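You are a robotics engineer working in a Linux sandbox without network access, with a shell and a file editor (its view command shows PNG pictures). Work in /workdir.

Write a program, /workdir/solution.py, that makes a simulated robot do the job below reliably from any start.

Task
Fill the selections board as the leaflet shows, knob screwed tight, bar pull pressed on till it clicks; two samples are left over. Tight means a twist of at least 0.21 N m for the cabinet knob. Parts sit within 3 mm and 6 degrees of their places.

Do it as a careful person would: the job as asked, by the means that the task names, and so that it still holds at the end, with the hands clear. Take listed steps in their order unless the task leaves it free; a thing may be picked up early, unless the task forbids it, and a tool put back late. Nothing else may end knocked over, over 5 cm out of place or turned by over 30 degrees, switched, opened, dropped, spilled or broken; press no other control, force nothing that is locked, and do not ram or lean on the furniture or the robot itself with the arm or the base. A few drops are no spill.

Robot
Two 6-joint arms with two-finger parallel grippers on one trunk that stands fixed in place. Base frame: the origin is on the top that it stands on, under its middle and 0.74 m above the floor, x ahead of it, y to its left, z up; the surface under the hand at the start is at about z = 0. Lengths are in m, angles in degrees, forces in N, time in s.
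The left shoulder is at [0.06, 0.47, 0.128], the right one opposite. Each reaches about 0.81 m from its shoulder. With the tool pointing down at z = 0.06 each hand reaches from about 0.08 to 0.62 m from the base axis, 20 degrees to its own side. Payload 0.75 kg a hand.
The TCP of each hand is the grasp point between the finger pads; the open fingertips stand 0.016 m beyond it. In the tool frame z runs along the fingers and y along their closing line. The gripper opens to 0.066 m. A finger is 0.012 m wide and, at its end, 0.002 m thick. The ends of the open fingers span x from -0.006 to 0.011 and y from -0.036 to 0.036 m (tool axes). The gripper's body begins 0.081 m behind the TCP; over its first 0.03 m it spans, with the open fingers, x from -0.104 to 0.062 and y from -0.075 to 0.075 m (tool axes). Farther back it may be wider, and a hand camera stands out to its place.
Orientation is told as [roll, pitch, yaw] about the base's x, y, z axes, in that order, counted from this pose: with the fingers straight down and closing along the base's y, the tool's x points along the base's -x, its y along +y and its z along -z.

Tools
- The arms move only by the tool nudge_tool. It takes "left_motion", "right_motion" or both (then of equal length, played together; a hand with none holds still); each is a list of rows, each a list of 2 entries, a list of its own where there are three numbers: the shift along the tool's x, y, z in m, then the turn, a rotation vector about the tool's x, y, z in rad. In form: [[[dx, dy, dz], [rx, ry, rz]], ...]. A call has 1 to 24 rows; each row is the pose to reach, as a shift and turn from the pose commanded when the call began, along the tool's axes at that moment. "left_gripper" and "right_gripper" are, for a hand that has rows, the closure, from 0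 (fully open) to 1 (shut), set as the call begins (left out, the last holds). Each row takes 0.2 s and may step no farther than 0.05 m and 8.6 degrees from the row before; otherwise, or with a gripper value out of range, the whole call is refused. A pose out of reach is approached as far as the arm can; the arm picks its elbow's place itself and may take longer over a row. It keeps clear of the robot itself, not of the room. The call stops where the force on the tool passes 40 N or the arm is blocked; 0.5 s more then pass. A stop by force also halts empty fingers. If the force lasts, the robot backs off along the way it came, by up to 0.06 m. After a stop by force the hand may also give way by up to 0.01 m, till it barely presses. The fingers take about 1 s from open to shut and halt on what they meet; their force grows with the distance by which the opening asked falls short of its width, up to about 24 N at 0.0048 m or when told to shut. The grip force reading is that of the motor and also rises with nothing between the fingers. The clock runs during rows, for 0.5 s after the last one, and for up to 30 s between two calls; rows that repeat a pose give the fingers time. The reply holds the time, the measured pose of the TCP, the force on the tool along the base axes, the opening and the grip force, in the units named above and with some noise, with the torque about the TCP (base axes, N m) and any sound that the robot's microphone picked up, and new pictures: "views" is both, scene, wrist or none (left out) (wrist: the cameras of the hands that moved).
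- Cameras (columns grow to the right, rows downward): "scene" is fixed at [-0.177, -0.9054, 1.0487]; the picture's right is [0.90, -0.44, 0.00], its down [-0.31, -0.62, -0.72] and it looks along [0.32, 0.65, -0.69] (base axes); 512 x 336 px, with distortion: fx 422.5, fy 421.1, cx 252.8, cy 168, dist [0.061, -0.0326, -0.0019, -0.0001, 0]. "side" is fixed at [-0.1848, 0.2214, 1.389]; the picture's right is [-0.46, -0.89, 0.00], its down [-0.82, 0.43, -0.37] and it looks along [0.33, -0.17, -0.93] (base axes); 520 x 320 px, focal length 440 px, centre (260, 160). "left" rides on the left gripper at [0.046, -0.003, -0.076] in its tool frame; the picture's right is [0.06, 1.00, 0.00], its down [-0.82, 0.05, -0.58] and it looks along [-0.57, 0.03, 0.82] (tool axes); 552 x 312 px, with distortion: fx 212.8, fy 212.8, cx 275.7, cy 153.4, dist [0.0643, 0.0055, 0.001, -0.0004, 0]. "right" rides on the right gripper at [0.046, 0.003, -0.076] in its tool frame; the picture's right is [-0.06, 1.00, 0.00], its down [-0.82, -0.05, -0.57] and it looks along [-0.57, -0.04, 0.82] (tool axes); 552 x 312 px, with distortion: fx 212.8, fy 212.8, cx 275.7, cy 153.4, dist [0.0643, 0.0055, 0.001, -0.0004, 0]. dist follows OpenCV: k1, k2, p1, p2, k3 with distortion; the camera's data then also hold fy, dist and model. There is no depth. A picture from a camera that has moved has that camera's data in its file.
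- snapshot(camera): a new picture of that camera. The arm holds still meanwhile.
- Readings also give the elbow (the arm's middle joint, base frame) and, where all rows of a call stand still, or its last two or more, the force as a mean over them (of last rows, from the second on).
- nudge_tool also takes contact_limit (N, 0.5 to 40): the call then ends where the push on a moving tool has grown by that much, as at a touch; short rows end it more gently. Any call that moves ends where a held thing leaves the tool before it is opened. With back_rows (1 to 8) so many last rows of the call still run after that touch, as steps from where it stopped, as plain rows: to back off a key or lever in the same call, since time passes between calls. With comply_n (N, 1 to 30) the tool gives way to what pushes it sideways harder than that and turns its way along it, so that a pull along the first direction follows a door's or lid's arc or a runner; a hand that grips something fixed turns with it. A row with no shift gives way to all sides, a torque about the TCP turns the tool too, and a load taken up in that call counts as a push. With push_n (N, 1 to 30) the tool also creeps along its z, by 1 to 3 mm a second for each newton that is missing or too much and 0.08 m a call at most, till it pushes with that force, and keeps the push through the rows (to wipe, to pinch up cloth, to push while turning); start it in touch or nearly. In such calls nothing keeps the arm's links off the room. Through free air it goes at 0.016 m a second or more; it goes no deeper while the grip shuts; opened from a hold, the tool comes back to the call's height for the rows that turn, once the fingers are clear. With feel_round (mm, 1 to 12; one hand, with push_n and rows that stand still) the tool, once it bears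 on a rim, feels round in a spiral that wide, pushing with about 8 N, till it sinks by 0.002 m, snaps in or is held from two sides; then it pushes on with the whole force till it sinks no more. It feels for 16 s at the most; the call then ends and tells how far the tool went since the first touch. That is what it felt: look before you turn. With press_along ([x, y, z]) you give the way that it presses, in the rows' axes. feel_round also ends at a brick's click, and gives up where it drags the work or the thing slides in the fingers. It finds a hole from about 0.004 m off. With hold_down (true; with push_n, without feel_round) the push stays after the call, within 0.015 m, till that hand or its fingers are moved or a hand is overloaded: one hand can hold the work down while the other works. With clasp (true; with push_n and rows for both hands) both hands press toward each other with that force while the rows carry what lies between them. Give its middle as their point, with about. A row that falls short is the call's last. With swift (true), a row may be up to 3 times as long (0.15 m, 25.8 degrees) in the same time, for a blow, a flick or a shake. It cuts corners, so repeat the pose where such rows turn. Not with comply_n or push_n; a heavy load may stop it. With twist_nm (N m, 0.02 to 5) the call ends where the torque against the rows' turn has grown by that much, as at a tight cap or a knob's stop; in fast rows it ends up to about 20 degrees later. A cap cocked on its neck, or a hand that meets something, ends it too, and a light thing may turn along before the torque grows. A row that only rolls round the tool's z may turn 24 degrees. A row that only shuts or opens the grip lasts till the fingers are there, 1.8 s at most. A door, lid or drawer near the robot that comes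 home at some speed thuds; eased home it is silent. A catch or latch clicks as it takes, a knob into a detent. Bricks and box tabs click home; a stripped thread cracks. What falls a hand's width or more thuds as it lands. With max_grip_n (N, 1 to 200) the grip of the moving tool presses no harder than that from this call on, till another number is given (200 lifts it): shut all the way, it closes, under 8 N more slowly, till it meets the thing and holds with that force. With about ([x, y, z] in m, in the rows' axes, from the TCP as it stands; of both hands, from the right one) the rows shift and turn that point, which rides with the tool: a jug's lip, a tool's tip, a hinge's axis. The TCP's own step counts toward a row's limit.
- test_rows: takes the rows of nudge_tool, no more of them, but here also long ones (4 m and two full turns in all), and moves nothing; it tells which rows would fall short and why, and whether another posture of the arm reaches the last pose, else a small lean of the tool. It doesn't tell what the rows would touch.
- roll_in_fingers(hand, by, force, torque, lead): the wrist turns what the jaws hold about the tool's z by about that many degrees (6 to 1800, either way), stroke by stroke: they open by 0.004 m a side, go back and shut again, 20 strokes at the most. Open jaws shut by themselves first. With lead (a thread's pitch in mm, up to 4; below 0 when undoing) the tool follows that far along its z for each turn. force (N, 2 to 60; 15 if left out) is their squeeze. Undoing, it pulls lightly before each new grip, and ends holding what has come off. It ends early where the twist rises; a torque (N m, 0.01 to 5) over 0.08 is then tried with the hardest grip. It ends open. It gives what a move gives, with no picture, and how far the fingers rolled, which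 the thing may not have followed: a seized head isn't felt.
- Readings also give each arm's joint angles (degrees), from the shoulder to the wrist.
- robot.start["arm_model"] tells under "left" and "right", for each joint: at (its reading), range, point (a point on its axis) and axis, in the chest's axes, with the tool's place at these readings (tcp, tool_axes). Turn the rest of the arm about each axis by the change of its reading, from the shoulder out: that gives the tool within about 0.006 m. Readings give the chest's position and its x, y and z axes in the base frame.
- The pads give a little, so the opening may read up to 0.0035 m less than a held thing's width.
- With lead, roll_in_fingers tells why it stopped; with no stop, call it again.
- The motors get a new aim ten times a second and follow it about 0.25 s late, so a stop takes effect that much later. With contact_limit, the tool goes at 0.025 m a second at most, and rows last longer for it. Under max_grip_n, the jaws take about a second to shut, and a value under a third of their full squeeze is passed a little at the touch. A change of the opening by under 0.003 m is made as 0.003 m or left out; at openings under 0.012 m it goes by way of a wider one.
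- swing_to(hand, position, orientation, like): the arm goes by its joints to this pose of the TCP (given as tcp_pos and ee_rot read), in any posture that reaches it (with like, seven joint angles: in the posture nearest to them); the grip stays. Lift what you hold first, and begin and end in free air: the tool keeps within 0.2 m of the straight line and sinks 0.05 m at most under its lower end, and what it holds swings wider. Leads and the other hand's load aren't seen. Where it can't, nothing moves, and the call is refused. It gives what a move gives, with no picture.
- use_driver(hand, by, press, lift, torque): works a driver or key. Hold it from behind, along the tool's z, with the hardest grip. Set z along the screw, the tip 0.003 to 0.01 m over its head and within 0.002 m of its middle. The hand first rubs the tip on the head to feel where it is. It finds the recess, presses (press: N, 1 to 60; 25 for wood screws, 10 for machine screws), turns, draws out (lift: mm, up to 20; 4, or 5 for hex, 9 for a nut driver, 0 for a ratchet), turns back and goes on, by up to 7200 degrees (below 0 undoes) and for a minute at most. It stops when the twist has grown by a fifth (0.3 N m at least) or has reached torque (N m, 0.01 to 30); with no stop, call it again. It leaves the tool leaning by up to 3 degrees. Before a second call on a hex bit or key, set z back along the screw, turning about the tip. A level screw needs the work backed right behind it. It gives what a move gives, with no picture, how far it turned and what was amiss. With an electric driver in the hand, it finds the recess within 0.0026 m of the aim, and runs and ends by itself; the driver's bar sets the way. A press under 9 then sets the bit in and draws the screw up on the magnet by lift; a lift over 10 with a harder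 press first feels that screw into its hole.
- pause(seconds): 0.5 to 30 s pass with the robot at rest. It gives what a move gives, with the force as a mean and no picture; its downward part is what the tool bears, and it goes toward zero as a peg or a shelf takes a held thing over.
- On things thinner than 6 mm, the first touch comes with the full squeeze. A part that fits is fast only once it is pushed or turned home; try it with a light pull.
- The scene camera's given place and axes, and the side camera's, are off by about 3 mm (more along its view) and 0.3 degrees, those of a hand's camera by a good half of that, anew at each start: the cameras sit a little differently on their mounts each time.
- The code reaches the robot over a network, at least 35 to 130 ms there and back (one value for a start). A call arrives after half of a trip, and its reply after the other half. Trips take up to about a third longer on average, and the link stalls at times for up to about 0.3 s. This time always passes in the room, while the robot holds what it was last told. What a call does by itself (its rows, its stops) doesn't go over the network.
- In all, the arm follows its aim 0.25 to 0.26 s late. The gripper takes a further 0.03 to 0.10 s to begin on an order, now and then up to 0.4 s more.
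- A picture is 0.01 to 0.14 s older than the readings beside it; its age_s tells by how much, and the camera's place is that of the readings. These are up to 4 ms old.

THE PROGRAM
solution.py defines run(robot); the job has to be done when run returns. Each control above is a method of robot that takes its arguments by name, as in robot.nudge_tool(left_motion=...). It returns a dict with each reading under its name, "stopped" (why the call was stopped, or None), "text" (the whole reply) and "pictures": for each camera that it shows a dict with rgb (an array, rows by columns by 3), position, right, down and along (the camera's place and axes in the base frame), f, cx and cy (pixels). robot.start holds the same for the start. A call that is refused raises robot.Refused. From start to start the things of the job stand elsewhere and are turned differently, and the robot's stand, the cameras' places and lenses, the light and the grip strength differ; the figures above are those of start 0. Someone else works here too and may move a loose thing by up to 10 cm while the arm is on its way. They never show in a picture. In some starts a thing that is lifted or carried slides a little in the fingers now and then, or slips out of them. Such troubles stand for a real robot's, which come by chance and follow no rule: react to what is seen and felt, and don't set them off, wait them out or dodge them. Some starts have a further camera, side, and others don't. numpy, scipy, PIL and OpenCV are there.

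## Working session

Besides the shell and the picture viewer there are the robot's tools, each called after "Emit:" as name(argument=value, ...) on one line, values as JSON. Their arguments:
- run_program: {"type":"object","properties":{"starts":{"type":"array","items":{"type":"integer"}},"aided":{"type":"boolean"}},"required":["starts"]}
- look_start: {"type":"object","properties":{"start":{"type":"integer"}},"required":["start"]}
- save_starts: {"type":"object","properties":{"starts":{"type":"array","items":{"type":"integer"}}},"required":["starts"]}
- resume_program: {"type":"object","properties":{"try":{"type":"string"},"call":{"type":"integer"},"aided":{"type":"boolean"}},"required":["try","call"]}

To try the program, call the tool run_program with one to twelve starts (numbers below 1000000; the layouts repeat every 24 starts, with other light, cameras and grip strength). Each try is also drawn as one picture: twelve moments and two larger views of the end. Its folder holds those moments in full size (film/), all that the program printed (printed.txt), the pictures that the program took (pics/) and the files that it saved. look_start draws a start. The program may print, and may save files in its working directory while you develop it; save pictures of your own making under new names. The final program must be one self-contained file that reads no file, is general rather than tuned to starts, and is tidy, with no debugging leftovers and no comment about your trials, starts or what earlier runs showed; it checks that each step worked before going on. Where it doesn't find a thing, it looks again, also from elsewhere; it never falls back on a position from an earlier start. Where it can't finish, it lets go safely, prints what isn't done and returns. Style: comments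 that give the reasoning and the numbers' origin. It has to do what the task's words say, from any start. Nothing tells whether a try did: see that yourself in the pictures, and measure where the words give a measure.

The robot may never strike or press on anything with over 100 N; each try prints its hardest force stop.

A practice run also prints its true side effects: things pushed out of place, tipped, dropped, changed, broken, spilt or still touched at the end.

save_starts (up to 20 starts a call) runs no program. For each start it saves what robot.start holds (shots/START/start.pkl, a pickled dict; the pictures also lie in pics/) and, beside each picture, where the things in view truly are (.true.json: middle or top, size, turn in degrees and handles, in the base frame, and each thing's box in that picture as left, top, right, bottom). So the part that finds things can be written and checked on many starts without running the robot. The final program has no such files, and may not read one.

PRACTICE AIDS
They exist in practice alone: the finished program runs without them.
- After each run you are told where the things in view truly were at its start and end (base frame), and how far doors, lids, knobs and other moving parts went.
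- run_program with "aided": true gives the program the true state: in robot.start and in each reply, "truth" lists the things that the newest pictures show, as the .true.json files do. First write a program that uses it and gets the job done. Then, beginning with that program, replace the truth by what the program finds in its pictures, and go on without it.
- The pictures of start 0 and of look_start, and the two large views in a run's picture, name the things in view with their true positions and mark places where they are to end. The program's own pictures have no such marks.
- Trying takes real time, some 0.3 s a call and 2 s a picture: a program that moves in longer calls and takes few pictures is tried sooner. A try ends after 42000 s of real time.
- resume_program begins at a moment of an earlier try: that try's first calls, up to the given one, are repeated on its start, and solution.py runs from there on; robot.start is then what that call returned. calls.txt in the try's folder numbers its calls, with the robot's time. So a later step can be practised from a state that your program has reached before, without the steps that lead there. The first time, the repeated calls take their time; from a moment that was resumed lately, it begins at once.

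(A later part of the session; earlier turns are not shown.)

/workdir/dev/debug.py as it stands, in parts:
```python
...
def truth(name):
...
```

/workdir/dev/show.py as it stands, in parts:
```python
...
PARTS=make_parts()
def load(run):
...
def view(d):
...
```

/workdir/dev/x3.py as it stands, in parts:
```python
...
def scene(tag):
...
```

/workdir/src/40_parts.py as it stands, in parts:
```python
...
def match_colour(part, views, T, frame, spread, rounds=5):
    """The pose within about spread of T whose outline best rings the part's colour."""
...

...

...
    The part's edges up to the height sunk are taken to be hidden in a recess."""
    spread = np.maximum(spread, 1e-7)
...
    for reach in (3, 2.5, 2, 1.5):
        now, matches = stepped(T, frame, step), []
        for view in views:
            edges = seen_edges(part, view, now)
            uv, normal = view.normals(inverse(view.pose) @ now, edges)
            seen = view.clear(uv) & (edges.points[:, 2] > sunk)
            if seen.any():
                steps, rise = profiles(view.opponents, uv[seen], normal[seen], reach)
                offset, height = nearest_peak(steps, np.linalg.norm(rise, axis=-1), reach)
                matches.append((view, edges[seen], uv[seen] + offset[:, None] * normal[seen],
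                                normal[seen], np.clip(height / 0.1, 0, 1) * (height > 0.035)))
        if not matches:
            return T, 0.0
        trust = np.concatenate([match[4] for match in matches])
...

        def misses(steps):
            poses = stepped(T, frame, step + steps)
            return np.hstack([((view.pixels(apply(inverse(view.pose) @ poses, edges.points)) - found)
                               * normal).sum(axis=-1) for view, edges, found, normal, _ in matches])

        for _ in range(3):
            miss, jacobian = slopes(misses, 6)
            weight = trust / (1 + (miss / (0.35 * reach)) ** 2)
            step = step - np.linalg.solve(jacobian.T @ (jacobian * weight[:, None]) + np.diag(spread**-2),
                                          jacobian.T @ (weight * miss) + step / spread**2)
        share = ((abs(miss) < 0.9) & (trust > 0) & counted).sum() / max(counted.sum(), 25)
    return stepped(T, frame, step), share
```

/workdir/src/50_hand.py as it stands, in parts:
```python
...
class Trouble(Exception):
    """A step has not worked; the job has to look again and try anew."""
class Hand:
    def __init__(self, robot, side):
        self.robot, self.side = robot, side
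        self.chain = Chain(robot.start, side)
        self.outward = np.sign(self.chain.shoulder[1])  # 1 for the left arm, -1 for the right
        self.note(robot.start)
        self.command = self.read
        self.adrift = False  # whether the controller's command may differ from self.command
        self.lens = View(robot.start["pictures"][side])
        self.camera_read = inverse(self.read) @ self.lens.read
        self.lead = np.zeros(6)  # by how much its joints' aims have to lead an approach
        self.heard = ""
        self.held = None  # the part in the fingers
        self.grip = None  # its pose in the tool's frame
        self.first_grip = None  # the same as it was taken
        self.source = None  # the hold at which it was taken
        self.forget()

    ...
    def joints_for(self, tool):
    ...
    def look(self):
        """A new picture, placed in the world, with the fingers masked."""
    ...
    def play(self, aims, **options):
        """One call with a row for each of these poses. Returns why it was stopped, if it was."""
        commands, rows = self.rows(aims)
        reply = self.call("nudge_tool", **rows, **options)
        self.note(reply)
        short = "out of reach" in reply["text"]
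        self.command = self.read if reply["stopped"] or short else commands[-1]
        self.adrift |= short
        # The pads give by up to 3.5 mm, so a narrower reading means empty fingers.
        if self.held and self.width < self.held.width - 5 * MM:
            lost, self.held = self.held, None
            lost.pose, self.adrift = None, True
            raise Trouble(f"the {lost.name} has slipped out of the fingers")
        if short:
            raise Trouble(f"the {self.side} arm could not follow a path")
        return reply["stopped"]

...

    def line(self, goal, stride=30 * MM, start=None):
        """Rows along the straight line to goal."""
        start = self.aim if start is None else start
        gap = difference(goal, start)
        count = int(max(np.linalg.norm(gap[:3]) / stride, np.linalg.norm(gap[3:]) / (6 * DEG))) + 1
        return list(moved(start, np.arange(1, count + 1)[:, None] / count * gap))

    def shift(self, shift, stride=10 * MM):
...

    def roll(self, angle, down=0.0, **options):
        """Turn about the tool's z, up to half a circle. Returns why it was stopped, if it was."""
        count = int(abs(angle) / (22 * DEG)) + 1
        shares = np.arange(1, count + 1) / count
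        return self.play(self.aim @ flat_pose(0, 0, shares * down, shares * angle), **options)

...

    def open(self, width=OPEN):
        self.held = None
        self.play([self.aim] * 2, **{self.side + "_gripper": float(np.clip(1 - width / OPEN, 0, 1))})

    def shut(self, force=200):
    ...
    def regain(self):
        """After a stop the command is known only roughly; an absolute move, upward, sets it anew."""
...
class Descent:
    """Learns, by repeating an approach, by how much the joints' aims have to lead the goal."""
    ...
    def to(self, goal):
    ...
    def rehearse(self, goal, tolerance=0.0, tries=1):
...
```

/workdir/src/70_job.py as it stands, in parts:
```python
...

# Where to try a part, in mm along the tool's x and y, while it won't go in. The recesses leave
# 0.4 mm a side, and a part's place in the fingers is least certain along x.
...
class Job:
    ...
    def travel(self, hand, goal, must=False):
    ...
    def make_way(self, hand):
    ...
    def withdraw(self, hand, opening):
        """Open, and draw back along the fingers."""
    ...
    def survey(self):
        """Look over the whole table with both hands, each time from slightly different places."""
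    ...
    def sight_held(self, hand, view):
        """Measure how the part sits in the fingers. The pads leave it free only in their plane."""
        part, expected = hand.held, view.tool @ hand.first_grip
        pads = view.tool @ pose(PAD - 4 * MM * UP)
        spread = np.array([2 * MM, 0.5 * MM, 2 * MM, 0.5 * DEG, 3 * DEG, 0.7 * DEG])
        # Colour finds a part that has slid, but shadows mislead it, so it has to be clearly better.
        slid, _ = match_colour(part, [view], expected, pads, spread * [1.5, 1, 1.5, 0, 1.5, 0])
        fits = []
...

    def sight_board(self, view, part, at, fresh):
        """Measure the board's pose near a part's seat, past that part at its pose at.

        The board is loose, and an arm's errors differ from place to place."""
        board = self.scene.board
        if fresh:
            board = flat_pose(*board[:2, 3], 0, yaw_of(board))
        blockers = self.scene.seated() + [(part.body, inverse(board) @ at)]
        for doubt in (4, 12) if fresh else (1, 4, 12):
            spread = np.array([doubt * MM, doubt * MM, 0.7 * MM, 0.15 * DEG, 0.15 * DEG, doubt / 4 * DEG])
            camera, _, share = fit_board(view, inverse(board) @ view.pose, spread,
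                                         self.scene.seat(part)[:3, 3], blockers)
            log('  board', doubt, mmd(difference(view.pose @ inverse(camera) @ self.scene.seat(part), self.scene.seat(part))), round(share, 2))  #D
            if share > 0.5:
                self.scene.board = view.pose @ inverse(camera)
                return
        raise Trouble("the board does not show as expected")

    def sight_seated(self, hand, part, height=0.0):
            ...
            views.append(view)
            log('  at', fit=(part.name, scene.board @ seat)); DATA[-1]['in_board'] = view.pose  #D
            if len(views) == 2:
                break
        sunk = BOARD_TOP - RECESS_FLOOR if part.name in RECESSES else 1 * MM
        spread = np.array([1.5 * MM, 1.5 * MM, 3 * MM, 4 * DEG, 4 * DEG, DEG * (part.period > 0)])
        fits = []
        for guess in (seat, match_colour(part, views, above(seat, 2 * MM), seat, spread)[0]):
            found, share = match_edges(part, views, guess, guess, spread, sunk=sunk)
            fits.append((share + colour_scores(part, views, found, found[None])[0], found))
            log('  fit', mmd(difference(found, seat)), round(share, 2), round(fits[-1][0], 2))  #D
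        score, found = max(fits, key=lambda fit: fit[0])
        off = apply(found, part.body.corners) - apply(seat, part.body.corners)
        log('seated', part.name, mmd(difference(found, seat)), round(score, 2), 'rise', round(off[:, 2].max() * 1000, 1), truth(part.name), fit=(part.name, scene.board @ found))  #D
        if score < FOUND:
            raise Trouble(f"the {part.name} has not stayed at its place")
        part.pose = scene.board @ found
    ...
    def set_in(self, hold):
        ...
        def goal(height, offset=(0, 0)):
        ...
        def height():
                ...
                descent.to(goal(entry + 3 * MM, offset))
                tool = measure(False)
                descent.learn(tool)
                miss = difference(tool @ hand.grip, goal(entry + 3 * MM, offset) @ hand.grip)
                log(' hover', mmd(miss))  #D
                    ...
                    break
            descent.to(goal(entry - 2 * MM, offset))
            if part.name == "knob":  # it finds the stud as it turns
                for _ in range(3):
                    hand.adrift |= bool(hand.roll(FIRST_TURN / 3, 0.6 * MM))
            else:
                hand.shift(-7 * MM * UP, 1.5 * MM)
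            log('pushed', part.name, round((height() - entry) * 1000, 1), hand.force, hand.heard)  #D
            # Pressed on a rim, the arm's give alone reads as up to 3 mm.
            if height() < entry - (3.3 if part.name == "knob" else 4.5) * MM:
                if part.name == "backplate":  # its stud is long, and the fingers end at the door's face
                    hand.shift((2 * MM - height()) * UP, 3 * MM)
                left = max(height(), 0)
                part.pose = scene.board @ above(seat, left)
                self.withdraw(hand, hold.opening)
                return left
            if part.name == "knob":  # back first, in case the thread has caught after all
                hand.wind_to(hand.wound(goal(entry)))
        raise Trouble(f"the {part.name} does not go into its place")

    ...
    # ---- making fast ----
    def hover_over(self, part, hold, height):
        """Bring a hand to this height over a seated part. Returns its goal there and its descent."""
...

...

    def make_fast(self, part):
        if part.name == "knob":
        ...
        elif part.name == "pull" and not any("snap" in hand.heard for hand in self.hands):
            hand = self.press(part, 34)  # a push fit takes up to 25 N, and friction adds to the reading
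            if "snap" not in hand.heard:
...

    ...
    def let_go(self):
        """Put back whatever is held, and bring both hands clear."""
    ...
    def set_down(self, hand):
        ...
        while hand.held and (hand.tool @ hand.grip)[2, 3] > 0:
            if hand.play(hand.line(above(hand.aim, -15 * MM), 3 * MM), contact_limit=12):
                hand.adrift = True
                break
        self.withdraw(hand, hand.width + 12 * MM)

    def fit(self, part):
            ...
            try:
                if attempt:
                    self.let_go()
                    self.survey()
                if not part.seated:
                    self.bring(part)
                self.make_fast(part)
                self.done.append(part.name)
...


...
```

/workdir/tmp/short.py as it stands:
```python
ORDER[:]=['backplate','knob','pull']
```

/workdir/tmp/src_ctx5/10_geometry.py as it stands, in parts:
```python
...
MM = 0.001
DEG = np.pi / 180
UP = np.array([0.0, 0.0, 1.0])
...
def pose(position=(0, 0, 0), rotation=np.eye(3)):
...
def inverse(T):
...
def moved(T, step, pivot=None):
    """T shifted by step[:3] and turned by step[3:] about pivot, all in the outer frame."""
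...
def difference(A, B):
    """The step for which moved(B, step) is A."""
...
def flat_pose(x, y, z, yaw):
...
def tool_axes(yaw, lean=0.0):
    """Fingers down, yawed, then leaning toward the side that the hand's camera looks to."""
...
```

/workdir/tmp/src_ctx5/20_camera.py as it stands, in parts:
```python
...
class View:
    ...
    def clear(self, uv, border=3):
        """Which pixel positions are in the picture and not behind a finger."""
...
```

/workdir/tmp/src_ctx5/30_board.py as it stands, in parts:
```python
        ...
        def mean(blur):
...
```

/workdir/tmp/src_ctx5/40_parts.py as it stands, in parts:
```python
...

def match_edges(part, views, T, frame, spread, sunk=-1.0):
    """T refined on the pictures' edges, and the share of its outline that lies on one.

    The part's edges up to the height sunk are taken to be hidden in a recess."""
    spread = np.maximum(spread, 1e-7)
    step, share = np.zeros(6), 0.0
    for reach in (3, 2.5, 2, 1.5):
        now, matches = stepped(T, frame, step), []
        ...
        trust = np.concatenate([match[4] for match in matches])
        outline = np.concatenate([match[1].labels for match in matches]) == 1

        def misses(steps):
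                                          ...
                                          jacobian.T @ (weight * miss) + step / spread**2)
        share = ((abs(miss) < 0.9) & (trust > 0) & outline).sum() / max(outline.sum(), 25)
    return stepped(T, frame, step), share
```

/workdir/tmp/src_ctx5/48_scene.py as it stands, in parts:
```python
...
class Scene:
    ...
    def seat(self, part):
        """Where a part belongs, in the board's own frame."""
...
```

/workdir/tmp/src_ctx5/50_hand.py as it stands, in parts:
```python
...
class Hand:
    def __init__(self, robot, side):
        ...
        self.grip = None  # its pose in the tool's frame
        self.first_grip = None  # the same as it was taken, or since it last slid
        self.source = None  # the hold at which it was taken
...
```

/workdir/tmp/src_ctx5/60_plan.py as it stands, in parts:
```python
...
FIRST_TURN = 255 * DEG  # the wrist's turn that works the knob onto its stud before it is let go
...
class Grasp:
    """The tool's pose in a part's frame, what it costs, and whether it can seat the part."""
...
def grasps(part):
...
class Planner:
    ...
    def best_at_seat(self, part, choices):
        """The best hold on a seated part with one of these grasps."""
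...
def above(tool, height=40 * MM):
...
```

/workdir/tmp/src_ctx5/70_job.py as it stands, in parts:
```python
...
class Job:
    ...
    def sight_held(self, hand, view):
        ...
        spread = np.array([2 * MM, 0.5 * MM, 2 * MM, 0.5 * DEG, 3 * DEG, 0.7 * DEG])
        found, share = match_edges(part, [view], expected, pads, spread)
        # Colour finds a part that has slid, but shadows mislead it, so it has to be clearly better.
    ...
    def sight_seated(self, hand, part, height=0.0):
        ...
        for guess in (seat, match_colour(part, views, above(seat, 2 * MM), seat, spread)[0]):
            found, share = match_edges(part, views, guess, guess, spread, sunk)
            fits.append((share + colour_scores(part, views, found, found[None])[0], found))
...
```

```bash
cd /workdir && cp -r src tmp/src_ctx5 && python3 - <<'EOF'
import re
p='src/40_parts.py';s=open(p).read()
s=s.replace('''def match_edges(part, views, T, frame, spread, sunk=-1.0):
    """T refined on the pictures' edges, and the share of its outline that lies on one.

    The part's edges up to the height sunk are taken to be hidden in a recess."""
    spread = np.maximum(spread, 1e-7)
    step, share = np.zeros(6), 0.0
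''','''def match_edges(part, views, T, frame, spread, start=None, sunk=-1.0, creases=False):
    """The pose within about spread of T that fits the pictures' edges, sought from start.

    With it comes the share of its outline, and of its creases if asked, that lies on an edge.
    The part's edges up to the height sunk are taken to be hidden in a recess."""
    spread = np.maximum(spread, 1e-7)
    step = np.zeros(6) if start is None else difference(inverse(frame) @ start @ inverse(T) @ frame, pose())
''')
s=s.replace('''        outline = np.concatenate([match[1].labels for match in matches]) == 1
''','''        counted = creases | (np.concatenate([match[1].labels for match in matches]) == 1)
''')
s=s.replace('''(trust > 0) & outline).sum() / max(outline.sum(), 25)''','''(trust > 0) & counted).sum() / max(counted.sum(), 25)''')
open(p,'w').write(s)
p='src/70_job.py';s=open(p).read()
s=s.replace("match_edges(part, views, guess, guess, spread, sunk)","match_edges(part, views, guess, guess, spread, sunk=sunk)")
a=s.index("        found, share = match_edges(part, [view], expected, pads, spread)");b=s.index("    def sight_board")
s=s[:a]+'''        # Colour finds a part that has slid, but shadows mislead it, so it has to be clearly better.
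        slid, _ = match_colour(part, [view], expected, pads, spread * [1.5, 1, 1.5, 0, 1.5, 0])
        fits = []
        for start, handicap in ((expected, 0), (view.tool @ hand.grip, 0.02), (slid, 0.08)):
            # Over its backplate the knob's outline is brass on brass, but its bevels show well.
            found, share = match_edges(part, [view], expected, pads, spread, start, creases=part.name == "knob")
            fits.append((share - handicap, found))
        hand.grip = inverse(view.tool) @ max(fits, key=lambda fit: fit[0])[1]
        log('  held', mmd(difference(hand.grip, hand.first_grip)), np.array([f[0] for f in fits]), fit=(part.name, view.tool @ hand.grip))  #D

'''+s[b:]
open(p,'w').write(s)
p='src/50_hand.py';s=open(p).read()
s=s.replace("# the same as it was taken, or since it last slid","# the same as it was taken")
open(p,'w').write(s)
EOF
cat > tmp/h2.py <<'EOF'
exec(open('/workdir/dev/show.py').read().split("if __name__")[0])
def mmd(d): return np.r_[d[:3]*1000,d[3:]/DEG].round(1)
class H: pass
out=[]
def log(*a,**k): out.append((a[1],a[2]))
names=sys.argv[2:]
for run in sys.argv[1].split(','):
    D=load(run);last=None;h=H()
    def flush():
        if out:
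            g=np.array([o[0] for o in out]);sh=np.array([o[1] for o in out])
            print(run,last,len(g),'mean',g.mean(0)[[0,1,2,4,5]],'sd',g.std(0)[[0,1,2,4,5]],'share',sh.max(1).mean().round(2),'pick',''.join(map(str,sh.argmax(1))))
            if '-v' in names:
                for a,b in out: print('    ',a[[0,1,2,4,5]],b)
        out.clear()
    for n,d in D.items():
        if d['held']!=last:
            flush();h.first_grip=h.grip=d['first_grip']
        last=d['held']
        if last is None or (last not in names and 'all' not in names): continue
        h.held=PARTS[last];Job.sight_held(None,h,view(d))
    flush()
EOF
time python3 tmp/h2.py 021_start2,021_start1,021_start17,021_start7 all
```

```text
021_start2 oak 5 mean [ 0.    0.36 -1.34 -0.48  0.24] sd [0.06 0.05 0.14 0.1  0.05] share 0.88 pick 00000
021_start2 walnut 5 mean [ 0.4   0.48 -0.7   0.1  -0.22] sd [0.06 0.04 0.06 0.11 0.04] share 0.86 pick 00000
021_start2 marble 6 mean [-0.13  0.3  -2.28 -0.15  0.  ] sd [0.14 0.06 0.31 0.26 0.06] share 0.8 pick 001000
021_start2 granite 6 mean [ 0.17  0.38  1.25  0.53 -0.08] sd [0.52 0.04 1.35 0.89 0.04] share 0.73 pick 000000
021_start2 teal 5 mean [ 0.78  0.48 -3.52 -1.64 -0.48] sd [0.8  0.07 0.75 0.58 0.07] share 0.96 pick 00211
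021_start2 orange 5 mean [ 0.68 -0.08 -2.82 -0.08  0.28] sd [0.54 0.04 0.63 1.01 0.12] share 0.88 pick 00000
021_start2 green 4 mean [ 1.05 -0.05 -3.12 -0.25  0.  ] sd [0.17 0.05 0.36 0.23 0.  ] share 0.97 pick 0000
021_start2 blue 6 mean [ 0.23  0.02  2.43  0.27 -0.02] sd [0.18 0.07 1.92 0.41 0.04] share 0.91 pick 001110
021_start2 yellow 6 mean [ 0.48 -0.1  -3.75  0.48  0.  ] sd [0.16 0.   0.39 0.15 0.  ] share 0.98 pick 000000
021_start2 backplate 6 mean [-0.5  -0.02 -0.7   0.1   0.  ] sd [0.06 0.04 0.06 0.13 0.  ] share 0.93 pick 000000
021_start2 knob 22 mean [ 0.46 -0.08 -2.64 -0.68  0.  ] sd [0.23 0.08 0.3  0.2  0.  ] share 0.66 pick 0000001000000001110101
021_start1 oak 6 mean [0.47 0.3  1.22 4.4  0.  ] sd [0.58 0.   1.14 2.43 0.  ] share 0.89 pick 001111
021_start1 walnut 6 mean [ 0.48  0.3  -0.98  0.18 -0.23] sd [0.32 0.   0.07 0.16 0.05] share 0.89 pick 000100
021_start1 marble 10 mean [-0.58  0.24 -0.64 -1.44  0.1 ] sd [0.59 0.07 1.95 0.12 0.11] share 0.87 pick 0011000000
021_start1 granite 6 mean [-0.88  0.12  1.02 -1.78  0.07] sd [0.29 0.04 1.76 0.57 0.11] share 0.69 pick 001110
021_start1 teal 6 mean [ 0.43 -0.2  -2.37 -1.78  0.03] sd [0.64 0.08 0.7  0.32 0.05] share 0.98 pick 001001
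021_start1 orange 5 mean [-0.44 -0.26  1.44 -1.56  0.2 ] sd [0.1  0.08 1.28 0.29 0.18] share 0.96 pick 00100
021_start1 green 4 mean [ 0.3  -0.15 -1.93 -0.35  0.  ] sd [0.12 0.05 0.28 0.22 0.  ] share 0.93 pick 0000
021_start1 blue 3 mean [ 0.5  -0.1  -2.43  0.23  0.  ] sd [0.14 0.08 0.21 0.21 0.  ] share 0.97 pick 000
021_start1 yellow 4 mean [-1.02 -0.1  -1.67 -2.73  0.  ] sd [0.42 0.   1.11 1.74 0.  ] share 0.99 pick 0000
021_start1 backplate 6 mean [-0.88 -0.15  0.65  0.28  0.  ] sd [0.11 0.05 1.98 0.12 0.  ] share 0.93 pick 000000
021_start1 knob 6 mean [ 0.55 -0.17 -1.58  0.68  0.  ] sd [0.44 0.05 0.47 1.04 0.  ] share 0.91 pick 000000
021_start1 pull 15 mean [ 0.05 -0.12 -2.61 -0.45 -0.01] sd [0.24 0.04 0.43 0.6  0.06] share 0.97 pick 000000010000000
021_start17 oak 5 mean [-0.02  0.48 -1.26 -0.66  0.12] sd [0.04 0.04 0.05 0.05 0.04] share 0.91 pick 00000
021_start17 walnut 4 mean [ 0.17  0.33 -0.6   0.3   0.3 ] sd [0.04 0.04 0.   0.07 0.  ] share 0.89 pick 0000
021_start17 marble 3 mean [ 0.6   0.5   1.4   2.37 -0.13] sd [0.16 0.14 2.26 1.18 0.25] share 0.8 pick 011
021_start17 granite 7 mean [-0.01  0.44 -1.56  3.11 -0.2 ] sd [0.78 0.05 1.01 0.58 0.08] share 0.74 pick 2111100
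021_start17 teal 4 mean [ 0.47  0.45 -1.88  0.93 -0.12] sd [0.04 0.05 0.08 0.04 0.04] share 0.98 pick 0000
021_start17 orange 6 mean [ 0.33  0.3  -2.03 -0.82  0.05] sd [0.4  0.06 0.98 1.31 0.21] share 0.79 pick 000011
021_start17 green 17 mean [-0.81  0.03 -0.62 -1.37  0.  ] sd [0.56 0.07 1.62 1.93 0.  ] share 0.94 pick 00000000000000000
021_start17 blue 5 mean [ 0.04  0.   -1.76 -0.14  0.  ] sd [0.08 0.   0.1  0.14 0.  ] share 0.98 pick 00010
021_start17 yellow 4 mean [ 0.65 -0.03 -2.53 -0.3   0.  ] sd [0.17 0.04 0.2  0.46 0.  ] share 0.97 pick 0000
021_start17 backplate 6 mean [-0.52  0.   -0.4  -0.53  0.  ] sd [0.04 0.   0.06 0.09 0.  ] share 0.96 pick 010000
021_start17 knob 4 mean [-0.   -0.05 -0.17  0.03  0.  ] sd [0.23 0.05 0.55 0.11 0.  ] share 0.91 pick 0000
021_start17 pull 16 mean [-1.29  0.02 -1.94  0.57 -0.11] sd [1.08 0.05 1.02 1.71 0.14] share 0.92 pick 0211111111111211
021_start7 oak 6 mean [-0.1   0.2  -1.07 -0.17  0.  ] sd [0.   0.   0.05 0.05 0.  ] share 0.91 pick 000000
021_start7 walnut 5 mean [-0.62  0.2  -1.16  1.14 -0.1 ] sd [0.66 0.   0.99 2.2  0.  ] share 0.75 pick 00021
021_start7 marble 6 mean [-0.32  0.15 -2.57 -2.37  0.  ] sd [0.04 0.08 0.07 0.11 0.  ] share 0.8 pick 010000
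021_start7 granite 14 mean [-0.7   0.24 -1.59 -0.5  -0.11] sd [0.16 0.09 0.19 0.54 0.08] share 0.86 pick 01001111111010
021_start7 teal 18 mean [-0.14 -0.09  0.3  -0.12  0.06] sd [0.6  0.06 1.43 0.72 0.11] share 0.65 pick 010111000000100020
021_start7 orange 6 mean [ 0.07  0.03 -2.67 -1.65  0.22] sd [0.16 0.17 0.42 1.28 0.25] share 0.95 pick 010000
021_start7 green 6 mean [-1.05 -0.03 -2.78 -2.33  0.  ] sd [0.19 0.05 0.13 2.43 0.  ] share 0.92 pick 211011
021_start7 blue 3 mean [-0.73 -0.1  -2.1   0.03  0.  ] sd [0.47 0.08 0.   0.12 0.  ] share 0.95 pick 001
021_start7 yellow 5 mean [-0.18 -0.02 -3.82 -0.4   0.  ] sd [0.07 0.04 0.21 0.09 0.  ] share 1.0 pick 00000
021_start7 backplate 1 mean [-0.4 -0.1 -0.4 -0.4  0. ] sd [0. 0. 0. 0. 0.] share 0.96 pick 0
021_start7 backplate 6 mean [-0.28 -0.03 -0.53 -0.65  0.  ] sd [0.04 0.05 0.05 0.08 0.  ] share 0.96 pick 000000
021_start7 knob 6 mean [ 0.   -0.23 -2.35 -0.28  0.  ] sd [0.1  0.05 0.39 0.19 0.  ] share 0.93 pick 000000
021_start7 pull 6 mean [ 0.45 -0.03 -3.05  0.32 -0.27] sd [0.41 0.05 0.54 0.49 0.07] share 0.89 pick 001000
real	0m46.860s
user	0m44.309s
sys	0m2.498s
```

```bash
cd /workdir && python3 tmp/h2.py 021_start2 blue teal -v; python3 tmp/h2.py 021_start1 oak -v;  python3 tmp/h2.py 021_start7 walnut green -v; python3 tmp/h2.py 021_start17 granite -v
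```

```text
021_start2 teal 5 mean [ 0.78  0.48 -3.52 -1.64 -0.48] sd [0.8  0.07 0.75 0.58 0.07] share 0.96 pick 00211
     [-0.1  0.6 -2.7 -2.3 -0.5] [0.98 0.96 0.88]
     [-0.3  0.4 -2.5 -2.4 -0.4] [0.98 0.96 0.84]
     [ 1.5  0.5 -4.2 -1.2 -0.4] [0.79 0.79 0.9 ]
     [ 1.4  0.5 -4.1 -1.1 -0.5] [0.73 0.98 0.92]
     [ 1.4  0.4 -4.1 -1.2 -0.6] [0.79 0.98 0.92]
021_start2 blue 6 mean [ 0.23  0.02  2.43  0.27 -0.02] sd [0.18 0.07 1.92 0.41 0.04] share 0.91 pick 001110
     [-0.1 -0.1 -1.4 -0.6 -0.1] [1.   0.98 0.92]
     [0.3 0.1 2.6 0.6 0. ] [0.79 0.42 0.74]
     [ 0.2 -0.   2.5  0.4 -0. ] [0.91 0.92 0.83]
     [ 0.5 -0.   2.2  0.6  0. ] [0.88 0.89 0.81]
     [0.2 0.1 4.4 0.4 0. ] [0.79 0.87 0.86]
     [ 0.3 -0.   4.3  0.2  0. ] [1.   0.95 0.53]
021_start1 oak 6 mean [0.47 0.3  1.22 4.4  0.  ] sd [0.58 0.   1.14 2.43 0.  ] share 0.89 pick 001111
     [-0.6  0.3 -1.  -0.2  0. ] [0.92 0.9  0.65]
     [0.2 0.3 1.  3.4 0. ] [0.9  0.66 0.77]
     [ 0.3  0.3  0.8  3.8 -0. ] [0.84 0.89 0.86]
     [ 1.   0.3  2.1  6.4 -0. ] [0.53 0.87 0.8 ]
     [0.9 0.3 2.2 6.5 0. ] [0.69 0.89 0.8 ]
     [1.  0.3 2.2 6.5 0. ] [0.64 0.87 0.64]
021_start7 walnut 5 mean [-0.62  0.2  -1.16  1.14 -0.1 ] sd [0.66 0.   0.99 2.2  0.  ] share 0.75 pick 00021
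     [-0.4  0.2 -2.  -1.  -0.1] [0.73 0.71 0.65]
     [-0.4  0.2 -2.1 -0.9 -0.1] [0.72 0.7  0.64]
     [ 0.4  0.2 -1.8  0.  -0.1] [0.72 0.69 0.68]
     [-1.3  0.2  0.1  3.8 -0.1] [0.59 0.57 0.77]
     [-1.4  0.2  0.   3.8 -0.1] [0.61 0.83 0.77]
021_start7 green 6 mean [-1.05 -0.03 -2.78 -2.33  0.  ] sd [0.19 0.05 0.13 2.43 0.  ] share 0.92 pick 211011
     [-0.9 -0.1 -2.6  0.1 -0. ] [0.65 0.63 0.85]
     [-0.8 -0.  -2.9  0.1 -0. ] [0.41 0.91 0.85]
     [-0.9 -0.  -2.7  0.1 -0. ] [0.53 0.95 0.89]
     [-1.2  0.  -2.7 -4.7  0. ] [0.97 0.95 0.89]
     [-1.2  0.  -3.  -4.7  0. ] [0.5  0.92 0.89]
     [-1.3 -0.1 -2.8 -4.9  0. ] [0.91 0.92 0.89]
021_start17 granite 7 mean [-0.01  0.44 -1.56  3.11 -0.2 ] sd [0.78 0.05 1.01 0.58 0.08] share 0.74 pick 2111100
     [-0.3  0.4 -3.2  3.  -0.3] [0.71 0.69 0.78]
     [-0.9  0.4 -2.4  2.2 -0.2] [0.59 0.75 0.69]
     [-0.5  0.5 -0.4  2.9 -0.2] [0.61 0.78 0.5 ]
     [-0.4  0.5 -0.6  3.2 -0.1] [0.71 0.83 0.59]
     [-0.2  0.5 -0.8  3.5 -0.1] [0.57 0.67 0.58]
     [ 0.6  0.4 -1.1  2.8 -0.3] [0.74 0.72 0.66]
     [ 1.6  0.4 -2.4  4.2 -0.2] [0.62 0.59 0.53]
```

```bash
cd /workdir && python3 - <<'EOF'
p='src/50_hand.py';s=open(p).read()
a=s.index('        short = "out of reach" in reply["text"]');b=s.index("    def line(self")
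s=s[:a]+'''        stopped = reply["stopped"] or ("it fell short" if "out of reach" in reply["text"] else None)
        self.command = self.read if stopped else commands[-1]
        self.adrift |= bool(stopped)
        # The pads give by up to 3.5 mm, so a narrower reading means empty fingers.
        if self.held and self.width < self.held.width - 5 * MM:
            lost, self.held = self.held, None
            lost.pose, self.adrift = None, True
            raise Trouble(f"the {lost.name} has slipped out of the fingers")
        return stopped

    def move(self, aims):
        """Follow a path of any length; 23 rows a call keep its turn under half a circle."""
        for first in range(0, len(aims), 23):
            stopped = self.play(aims[first:first + 23])
            if stopped:
                raise Trouble(f"the {self.side} arm was stopped: {stopped}")

'''+s[b:]
a=s.index('    def roll(self');b=s.index("    def open(self")
s=s[:a]+'''    def push(self, goal, down):
        """Press down a little harder, steering back to goal, off which the soft joints would skid."""
        miss = difference(self.tool, goal) * [1, 1, 0, 1, 1, 0]
        return self.play(self.line(moved(self.aim, -0.7 * miss - [0, 0, down, 0, 0, 0]), 1.5 * MM))

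    def roll(self, angle, stride, **options):
        """Turn about the tool's z, by 23 strides at most. Returns why it was stopped, if it was."""
        count = int(np.ceil(abs(angle) / stride - 1e-6))
        return self.play(self.aim @ flat_pose(0, 0, 0, np.arange(1, count + 1) / count * angle), **options)

    def wound(self, tools):
        """The last joint's right-hand turn about the tool's z at these poses."""
        return self.chain.mirror * self.joints_for(tools)[..., 5]

'''+s[b:]
open(p,'w').write(s)

p='src/70_job.py';s=open(p).read()
a=s.index('            descent.to(goal(entry - 2 * MM, offset))');b=s.index('        raise Trouble(f"the {part.name} does not go into its place")')
s=s[:a]+'''            descent.to(goal(entry - 2 * MM, offset))
            log('landed', mmd(difference(hand.tool @ hand.grip, goal(entry) @ hand.grip)), hand.force)  #D
            hand.shift(-7 * MM * UP, 1.5 * MM)
            log('pushed', part.name, mmd(difference(hand.tool @ hand.grip, goal(entry) @ hand.grip)), hand.force, hand.heard)  #D
            # Pressed on a rim, the arm's give alone reads as up to 3 mm.
            if height() < entry - 4.5 * MM:
                if part.name == "backplate":  # its stud is long, and the fingers end at the door's face
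                    hand.shift((2 * MM - height()) * UP, 3 * MM)
                if part.name == "knob":
                    for _ in range(3):
                        hand.roll(FIRST_TURN / 3, 8 * DEG)
                left = max(height(), 0)
                part.pose = scene.board @ above(seat, left)
                self.withdraw(hand, hold.opening)
                return left
'''+s[b:]
a=s.index('    def hover_over');b=s.index("    def make_fast")
s=s[:a]+'''    def hover_over(self, part, hold, descent, height):
        """Bring a hand to this height over its hold on a seated part, and move the hold with the board."""
        hand, board = hold.hand, self.scene.board
        self.make_way(hand)
        hand.open(hold.opening)
        self.travel(hand, above(hold.tool, height + 20 * MM))
        self.sight_board(hand.look(), part, board @ self.scene.seat(part), True)
        hold.tool = self.scene.board @ inverse(board) @ hold.tool
        descent.rehearse(above(hold.tool, height), 0.7 * MM, 3)

    def press(self, part):
        """Press on a seated part's middle with the shut fingers till it snaps."""
        # The fingertips lie across the pull's bar, so that they cannot slip off it.
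        hold = self.planner.best_at_seat(part, [Grasp([0, 0, part.height / MM], tool_axes(90 * DEG))])
        hand, hold.opening, descent = hold.hand, 0.0, Descent(hold.hand)
        self.hover_over(part, hold, descent, 14 * MM)
        descent.to(above(hold.tool, 4 * MM))
        hand.heard, start = "", hand.aim
        for _ in range(30):
            # The arm yields about 1 mm for each newton. A push fit takes up to 25 N, and friction
            # adds to the reading; at that force only the steering goes on.
            stopped = hand.push(hold.tool, 2 * MM * (hand.force[2] < 33))
            log(' press', mmd(difference(hand.tool, hold.tool)), hand.force, hand.heard)  #D
            if stopped or "snap" in hand.heard:
                break
        hand.move(hand.line(start, 5 * MM) + hand.line(above(start), 10 * MM, start))
        if hand.adrift:
            hand.regain()
        hand.open()
        return hand

    def run_down(self, hand, twists):
        """One stroke on the knob. Tells whether it has turned stiff; else its twists are noted.

        A stop comes 0.3 s late, so the stroke is slow, and the grip so light that it slips
        rather than wrench the thread."""
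        for _ in range(3):
            stopped = hand.roll(STROKE / 3, 4 * DEG, twist_nm=0.1)
            log(' stroke', stopped, round(hand.twist, 3), hand.width, hand.force, truth('knob'))  #D
            if stopped or hand.twist > np.median(twists) + 0.12:
                return True
            twists.append(hand.twist)
        return False

    def last_turn(self, hand, friction):
        """Turn the knob on in small steps. Tells whether it came up tight."""
        twists = []
        for _ in range(40):
            hand.roll(0.7 * DEG, DEG)
            twists.append(hand.twist - friction)
            # This is well over the 0.21 N m asked for. A weak grip slips before the first mark,
            # and then the twist levels off.
            if twists[-1] > 0.31 or len(twists) > 9 and min(twists[-6:]) > 0.25:
                log(' twists', friction, np.array(twists))  #D
                return True
        log(' twists', friction, np.array(twists))  #D
        return False

    def screw_tight(self, knob):
        hold = self.planner.best_at_seat(knob, grasps(knob))
        hand, descent = hold.hand, Descent(hold.hand)
        hold.tool = hold.tool @ flat_pose(0, 0, 0, -STROKE / 2 - hand.wound(hold.tool))
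        stiff, twists = False, [0.06]  # about what the wrist's own friction reads as
        for _ in range(20):  # it has about 5 mm to go, at 1 mm a turn
            self.hover_over(knob, hold, descent, 28 * MM)
            descent.rehearse(above(hold.tool, 2.5 * MM), MM, 3)
            log(' regrip', mmd(difference(hand.tool, hold.tool)))  #D
            hand.shut(200 if stiff else 12)
            if not -4.5 * MM < hand.width - knob.width < 1.5 * MM:
                raise Trouble("the fingers have not got hold of the knob")
            tight = stiff and self.last_turn(hand, max(np.median(twists), 0.06))
            stiff = not stiff and self.run_down(hand, twists)
            log(' after', mmd(difference(hand.tool, hold.tool)), truth('knob'))  #D
            self.withdraw(hand, hold.opening)
            if tight:
                return hand
        raise Trouble("the knob turns without coming tight")

'''+s[b:]
s=s.replace('''hand = self.press(part, 34)  # a push fit takes up to 25 N, and friction adds to the reading''','hand = self.press(part)')
s=s.replace('''contact_limit=12):
                hand.adrift = True
''','''contact_limit=12):
''')
s=s.replace('''                    self.let_go()
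                    self.survey()
                if not part.seated:
''','''                    self.let_go()
                    if not part.seated:
                        self.survey()
                if not part.seated:
''')
s=s.replace('''# Where to try a part''','''STROKE = 276 * DEG  # of the wrist on the knob: three calls of 23 slow rows

# Where to try a part''')
open(p,'w').write(s)
EOF
grep -n 'wind_to\|adrift' src/*.py; dev/mk.sh tmp/short.py
```

```text
src/50_hand.py:33:        self.adrift = False  # whether the controller's command may differ from self.command
src/50_hand.py:167:        self.adrift |= bool(stopped)
src/50_hand.py:171:            lost.pose, self.adrift = None, True
src/50_hand.py:240:        self.command, self.adrift = (self.read, True) if reply["stopped"] else (command, False)
src/70_job.py:118:        if hand.adrift:
src/70_job.py:368:        if hand.adrift:
src/70_job.py:441:            elif hand.aim[2, 3] < 0.1 or hand.adrift:
```

Emit:
run_program(starts=[2,5,9,12], aided=true)

```text
start 2: the program ran to its end; ended at 1469 s after 787 calls; force stops 0; side effects: none; picture: runs/022_start2/film.png
truly, at the start (base frame, m): oak flooring sample middle [0.518, 0.463, 0.01], turned -89.0 degrees; walnut flooring sample middle [0.344, 0.283, 0.01], turned -94.0 degrees; marble counter sample middle [0.229, 0.447, 0.01], turned -46.0 degrees; granite counter sample middle [0.218, 0.324, 0.01], turned -137.0 degrees; teal hexagon tile middle [0.109, -0.196, 0.009], turned 135.0 degrees; orange hexagon tile middle [0.316, -0.211, 0.009], turned 38.0 degrees; green paint puck middle [0.13, -0.298, 0.009], turned 146.0 degrees; blue paint puck middle [0.379, -0.332, 0.009], turned 71.0 degrees; yellow paint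 puck middle [0.574, -0.294, 0.009], turned 56.0 degrees; knob backplate middle [0.482, -0.439, 0.005], turned -18.0 degrees; cabinet knob middle [0.311, -0.33, 0.015], turned -19.0 degrees; bar pull middle [0.459, -0.25, 0.007], turned -71.0 degrees; ash flooring sample middle [0.36, 0.35, 0.01], turned -90.0 degrees; selections leaflet middle [0.56, 0.072, 0.133], turned -83.0 degrees; selections board middle [0.305, 0.04, 0.023], turned -90.0 degrees; pink paint puck middle [0.222, -0.26, 0.009], turned -90.0 degrees
truly, at the end (base frame, m): oak flooring sample middle [0.518, 0.463, 0.01], turned -89.0 degrees; walnut flooring sample middle [0.344, 0.283, 0.01], turned -94.0 degrees; marble counter sample middle [0.229, 0.447, 0.01], turned -46.0 degrees; granite counter sample middle [0.218, 0.324, 0.01], turned -137.0 degrees; teal hexagon tile middle [0.109, -0.196, 0.009], turned 135.0 degrees; orange hexagon tile middle [0.312, -0.223, 0.009], turned 53.0 degrees; green paint puck middle [0.13, -0.298, 0.009], turned 146.0 degrees; blue paint puck middle [0.379, -0.332, 0.009], turned 71.0 degrees; yellow paint puck middle [0.574, -0.294, 0.009], turned 56.0 degrees; knob backplate middle [0.263, -0.103, 0.03], turned 55.0 degrees; cabinet knob middle [0.356, -0.297, 0.015], turned -31.0 degrees; bar pull middle [0.459, -0.25, 0.007], turned -71.0 degrees; ash flooring sample middle [0.36, 0.35, 0.01], turned -90.0 degrees; pink paint puck middle [0.222, -0.26, 0.009], turned -90.0 degrees; selections leaflet middle [0.56, 0.072, 0.133], turned -83.0 degrees
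knob: the knob is not where it was
knob: the knob does not go into its place
knob: the knob does not go into its place
knob: the knob does not go into its place
knob: the knob does not go into its place
Giving up: the knob could not be fitted, and the later steps have to wait for it
Not done: knob, pull
calls 787 t 1468.8

start 5: the program ran to its end; ended at 881 s after 569 calls; force stops 0; side effects: none; picture: runs/022_start5/film.png
truly, at the start (base frame, m): oak flooring sample middle [0.505, 0.291, 0.01], turned -93.0 degrees; walnut flooring sample middle [0.344, 0.219, 0.01], turned -92.0 degrees; marble counter sample middle [0.273, 0.384, 0.01], turned -71.0 degrees; granite counter sample middle [0.116, 0.219, 0.01], turned 14.0 degrees; teal hexagon tile middle [0.548, -0.295, 0.009], turned -79.0 degrees; orange hexagon tile middle [0.449, -0.263, 0.009], turned 92.0 degrees; green paint puck middle [0.053, -0.219, 0.009], turned 26.0 degrees; blue paint puck middle [0.039, -0.108, 0.009], turned 42.0 degrees; yellow paint puck middle [0.136, -0.118, 0.009], turned -98.0 degrees; knob backplate middle [0.316, -0.278, 0.005], turned 19.0 degrees; cabinet knob middle [0.314, -0.339, 0.015], turned 151.0 degrees; bar pull middle [0.23, -0.487, 0.007], turned 145.0 degrees; selections board middle [0.305, -0.01, 0.023], turned -90.0 degrees; ash flooring sample middle [0.36, 0.3, 0.01], turned -90.0 degrees; pink paint puck middle [0.222, -0.31, 0.009], turned -90.0 degrees; selections leaflet middle [0.61, -0.004, 0.133], turned -92.0 degrees
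truly, at the end (base frame, m): oak flooring sample middle [0.505, 0.291, 0.01], turned -93.0 degrees; walnut flooring sample middle [0.344, 0.219, 0.01], turned -92.0 degrees; marble counter sample middle [0.273, 0.384, 0.01], turned -71.0 degrees; granite counter sample middle [0.116, 0.219, 0.01], turned 14.0 degrees; teal hexagon tile middle [0.548, -0.295, 0.009], turned -79.0 degrees; orange hexagon tile middle [0.449, -0.263, 0.009], turned 92.0 degrees; green paint puck middle [0.053, -0.219, 0.009], turned 26.0 degrees; blue paint puck middle [0.039, -0.108, 0.009], turned 42.0 degrees; yellow paint puck middle [0.136, -0.118, 0.009], turned -98.0 degrees; knob backplate middle [0.329, -0.112, 0.03], turned 61.0 degrees; cabinet knob middle [0.288, -0.137, 0.045], turned -176.0 degrees; bar pull middle [0.23, -0.487, 0.007], turned 145.0 degrees; ash flooring sample middle [0.36, 0.3, 0.01], turned -90.0 degrees; pink paint puck middle [0.222, -0.31, 0.009], turned -90.0 degrees; porch column middle [0.428, 0.795, 0.024], turned -90.0 degrees
knob: the knob has slipped out of the fingers
knob: the knob does not go into its place
knob: the knob is not where it was
knob: the fingers do not get down round the knob
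knob: the knob is not where it was
Giving up: the knob could not be fitted, and the later steps have to wait for it
Not done: knob, pull
calls 569 t 881.2

start 9: the program ran to its end; ended at 778 s after 531 calls; force stops 1, the hardest at 40 N; side effects: none; picture: runs/022_start9/film.png
truly, at the start (base frame, m): oak flooring sample middle [0.369, 0.455, 0.01], turned 129.0 degrees; walnut flooring sample middle [0.333, 0.211, 0.01], turned -92.0 degrees; marble counter sample middle [0.061, 0.151, 0.01], turned -129.0 degrees; granite counter sample middle [0.195, 0.261, 0.01], turned -113.0 degrees; teal hexagon tile middle [0.397, -0.425, 0.009], turned -139.0 degrees; orange hexagon tile middle [0.196, -0.238, 0.009], turned -1.0 degrees; green paint puck middle [0.32, -0.371, 0.009], turned 51.0 degrees; blue paint puck middle [0.062, -0.338, 0.009], turned 66.0 degrees; yellow paint puck middle [0.407, 0.049, 0.009], turned -93.0 degrees; knob backplate middle [0.419, -0.309, 0.005], turned -159.0 degrees; cabinet knob middle [0.232, -0.46, 0.015], turned -30.0 degrees; bar pull middle [0.024, -0.219, 0.007], turned -142.0 degrees; ash flooring sample middle [0.31, 0.3, 0.01], turned -90.0 degrees; selections board middle [0.255, -0.01, 0.023], turned -90.0 degrees; selections leaflet middle [0.565, 0.032, 0.133], turned -93.0 degrees; pink paint puck middle [0.172, -0.31, 0.009], turned -90.0 degrees
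truly, at the end (base frame, m): oak flooring sample middle [0.369, 0.455, 0.01], turned 129.0 degrees; walnut flooring sample middle [0.333, 0.211, 0.01], turned -92.0 degrees; marble counter sample middle [0.061, 0.151, 0.01], turned -129.0 degrees; granite counter sample middle [0.195, 0.261, 0.01], turned -113.0 degrees; teal hexagon tile middle [0.397, -0.425, 0.009], turned -139.0 degrees; orange hexagon tile middle [0.196, -0.238, 0.009], turned -1.0 degrees; green paint puck middle [0.32, -0.371, 0.009], turned 51.0 degrees; blue paint puck middle [0.062, -0.338, 0.009], turned 66.0 degrees; yellow paint puck middle [0.407, 0.049, 0.009], turned -93.0 degrees; knob backplate middle [0.273, -0.132, 0.03], turned -76.0 degrees; cabinet knob middle [0.274, -0.132, 0.055], turned -119.0 degrees; bar pull middle [0.024, -0.219, 0.007], turned -142.0 degrees; ash flooring sample middle [0.31, 0.3, 0.01], turned -90.0 degrees; pink paint puck middle [0.172, -0.31, 0.009], turned -90.0 degrees
knob: the knob has slipped out of the fingers
knob: the board does not show as expected
knob: the board does not show as expected
knob: the knob is not where it was
knob: the knob has slipped out of the fingers
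Giving up: the knob could not be fitted, and the later steps have to wait for it
Not done: knob, pull
calls 531 t 777.7

start 12: the program ran to its end; ended at 1679 s after 861 calls; force stops 0; side effects: none; picture: runs/022_start12/film.png
truly, at the start (base frame, m): oak flooring sample middle [0.494, 0.441, 0.01], turned -112.0 degrees; walnut flooring sample middle [0.432, 0.223, 0.01], turned 88.0 degrees; marble counter sample middle [0.289, 0.373, 0.01], turned 12.0 degrees; granite counter sample middle [0.1, 0.118, 0.01], turned -157.0 degrees; teal hexagon tile middle [0.368, -0.453, 0.009], turned -1.0 degrees; orange hexagon tile middle [0.102, -0.094, 0.009], turned -31.0 degrees; green paint puck middle [0.1, -0.208, 0.009], turned -146.0 degrees; blue paint puck middle [0.468, -0.106, 0.009], turned 151.0 degrees; yellow paint puck middle [0.411, -0.388, 0.009], turned -166.0 degrees; knob backplate middle [0.252, -0.424, 0.005], turned -18.0 degrees; cabinet knob middle [0.379, -0.324, 0.015], turned -18.0 degrees; bar pull middle [0.419, -0.249, 0.007], turned 75.0 degrees; selections board middle [0.305, -0.01, 0.023], turned -90.0 degrees; ash flooring sample middle [0.36, 0.3, 0.01], turned -90.0 degrees; pink paint puck middle [0.222, -0.31, 0.009], turned -90.0 degrees; selections leaflet middle [0.614, 0.007, 0.133], turned -92.0 degrees
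truly, at the end (base frame, m): oak flooring sample middle [0.494, 0.441, 0.01], turned -112.0 degrees; walnut flooring sample middle [0.432, 0.223, 0.01], turned 88.0 degrees; marble counter sample middle [0.289, 0.373, 0.01], turned 12.0 degrees; granite counter sample middle [0.1, 0.118, 0.01], turned -157.0 degrees; teal hexagon tile middle [0.368, -0.453, 0.009], turned -1.0 degrees; orange hexagon tile middle [0.088, -0.09, 0.009], turned -49.0 degrees; green paint puck middle [0.096, -0.216, 0.009], turned -143.0 degrees; blue paint puck middle [0.468, -0.106, 0.009], turned 151.0 degrees; yellow paint puck middle [0.411, -0.388, 0.009], turned -166.0 degrees; knob backplate middle [0.242, -0.165, 0.03], turned 24.0 degrees; cabinet knob middle [0.242, -0.166, 0.05], turned 89.0 degrees; bar pull middle [0.224, -0.213, 0.047], turned 69.0 degrees; ash flooring sample middle [0.36, 0.3, 0.01], turned -90.0 degrees; pink paint puck middle [0.222, -0.31, 0.009], turned -90.0 degrees; selections board middle [0.239, -0.063, 0.023], turned -111.0 degrees; porch column middle [0.428, 0.795, 0.024], turned -90.0 degrees
knob: the knob does not go into its place
knob: the knob does not go into its place
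pull: the pull has slipped out of the fingers
The board is filled.
calls 861 t 1679.1
```

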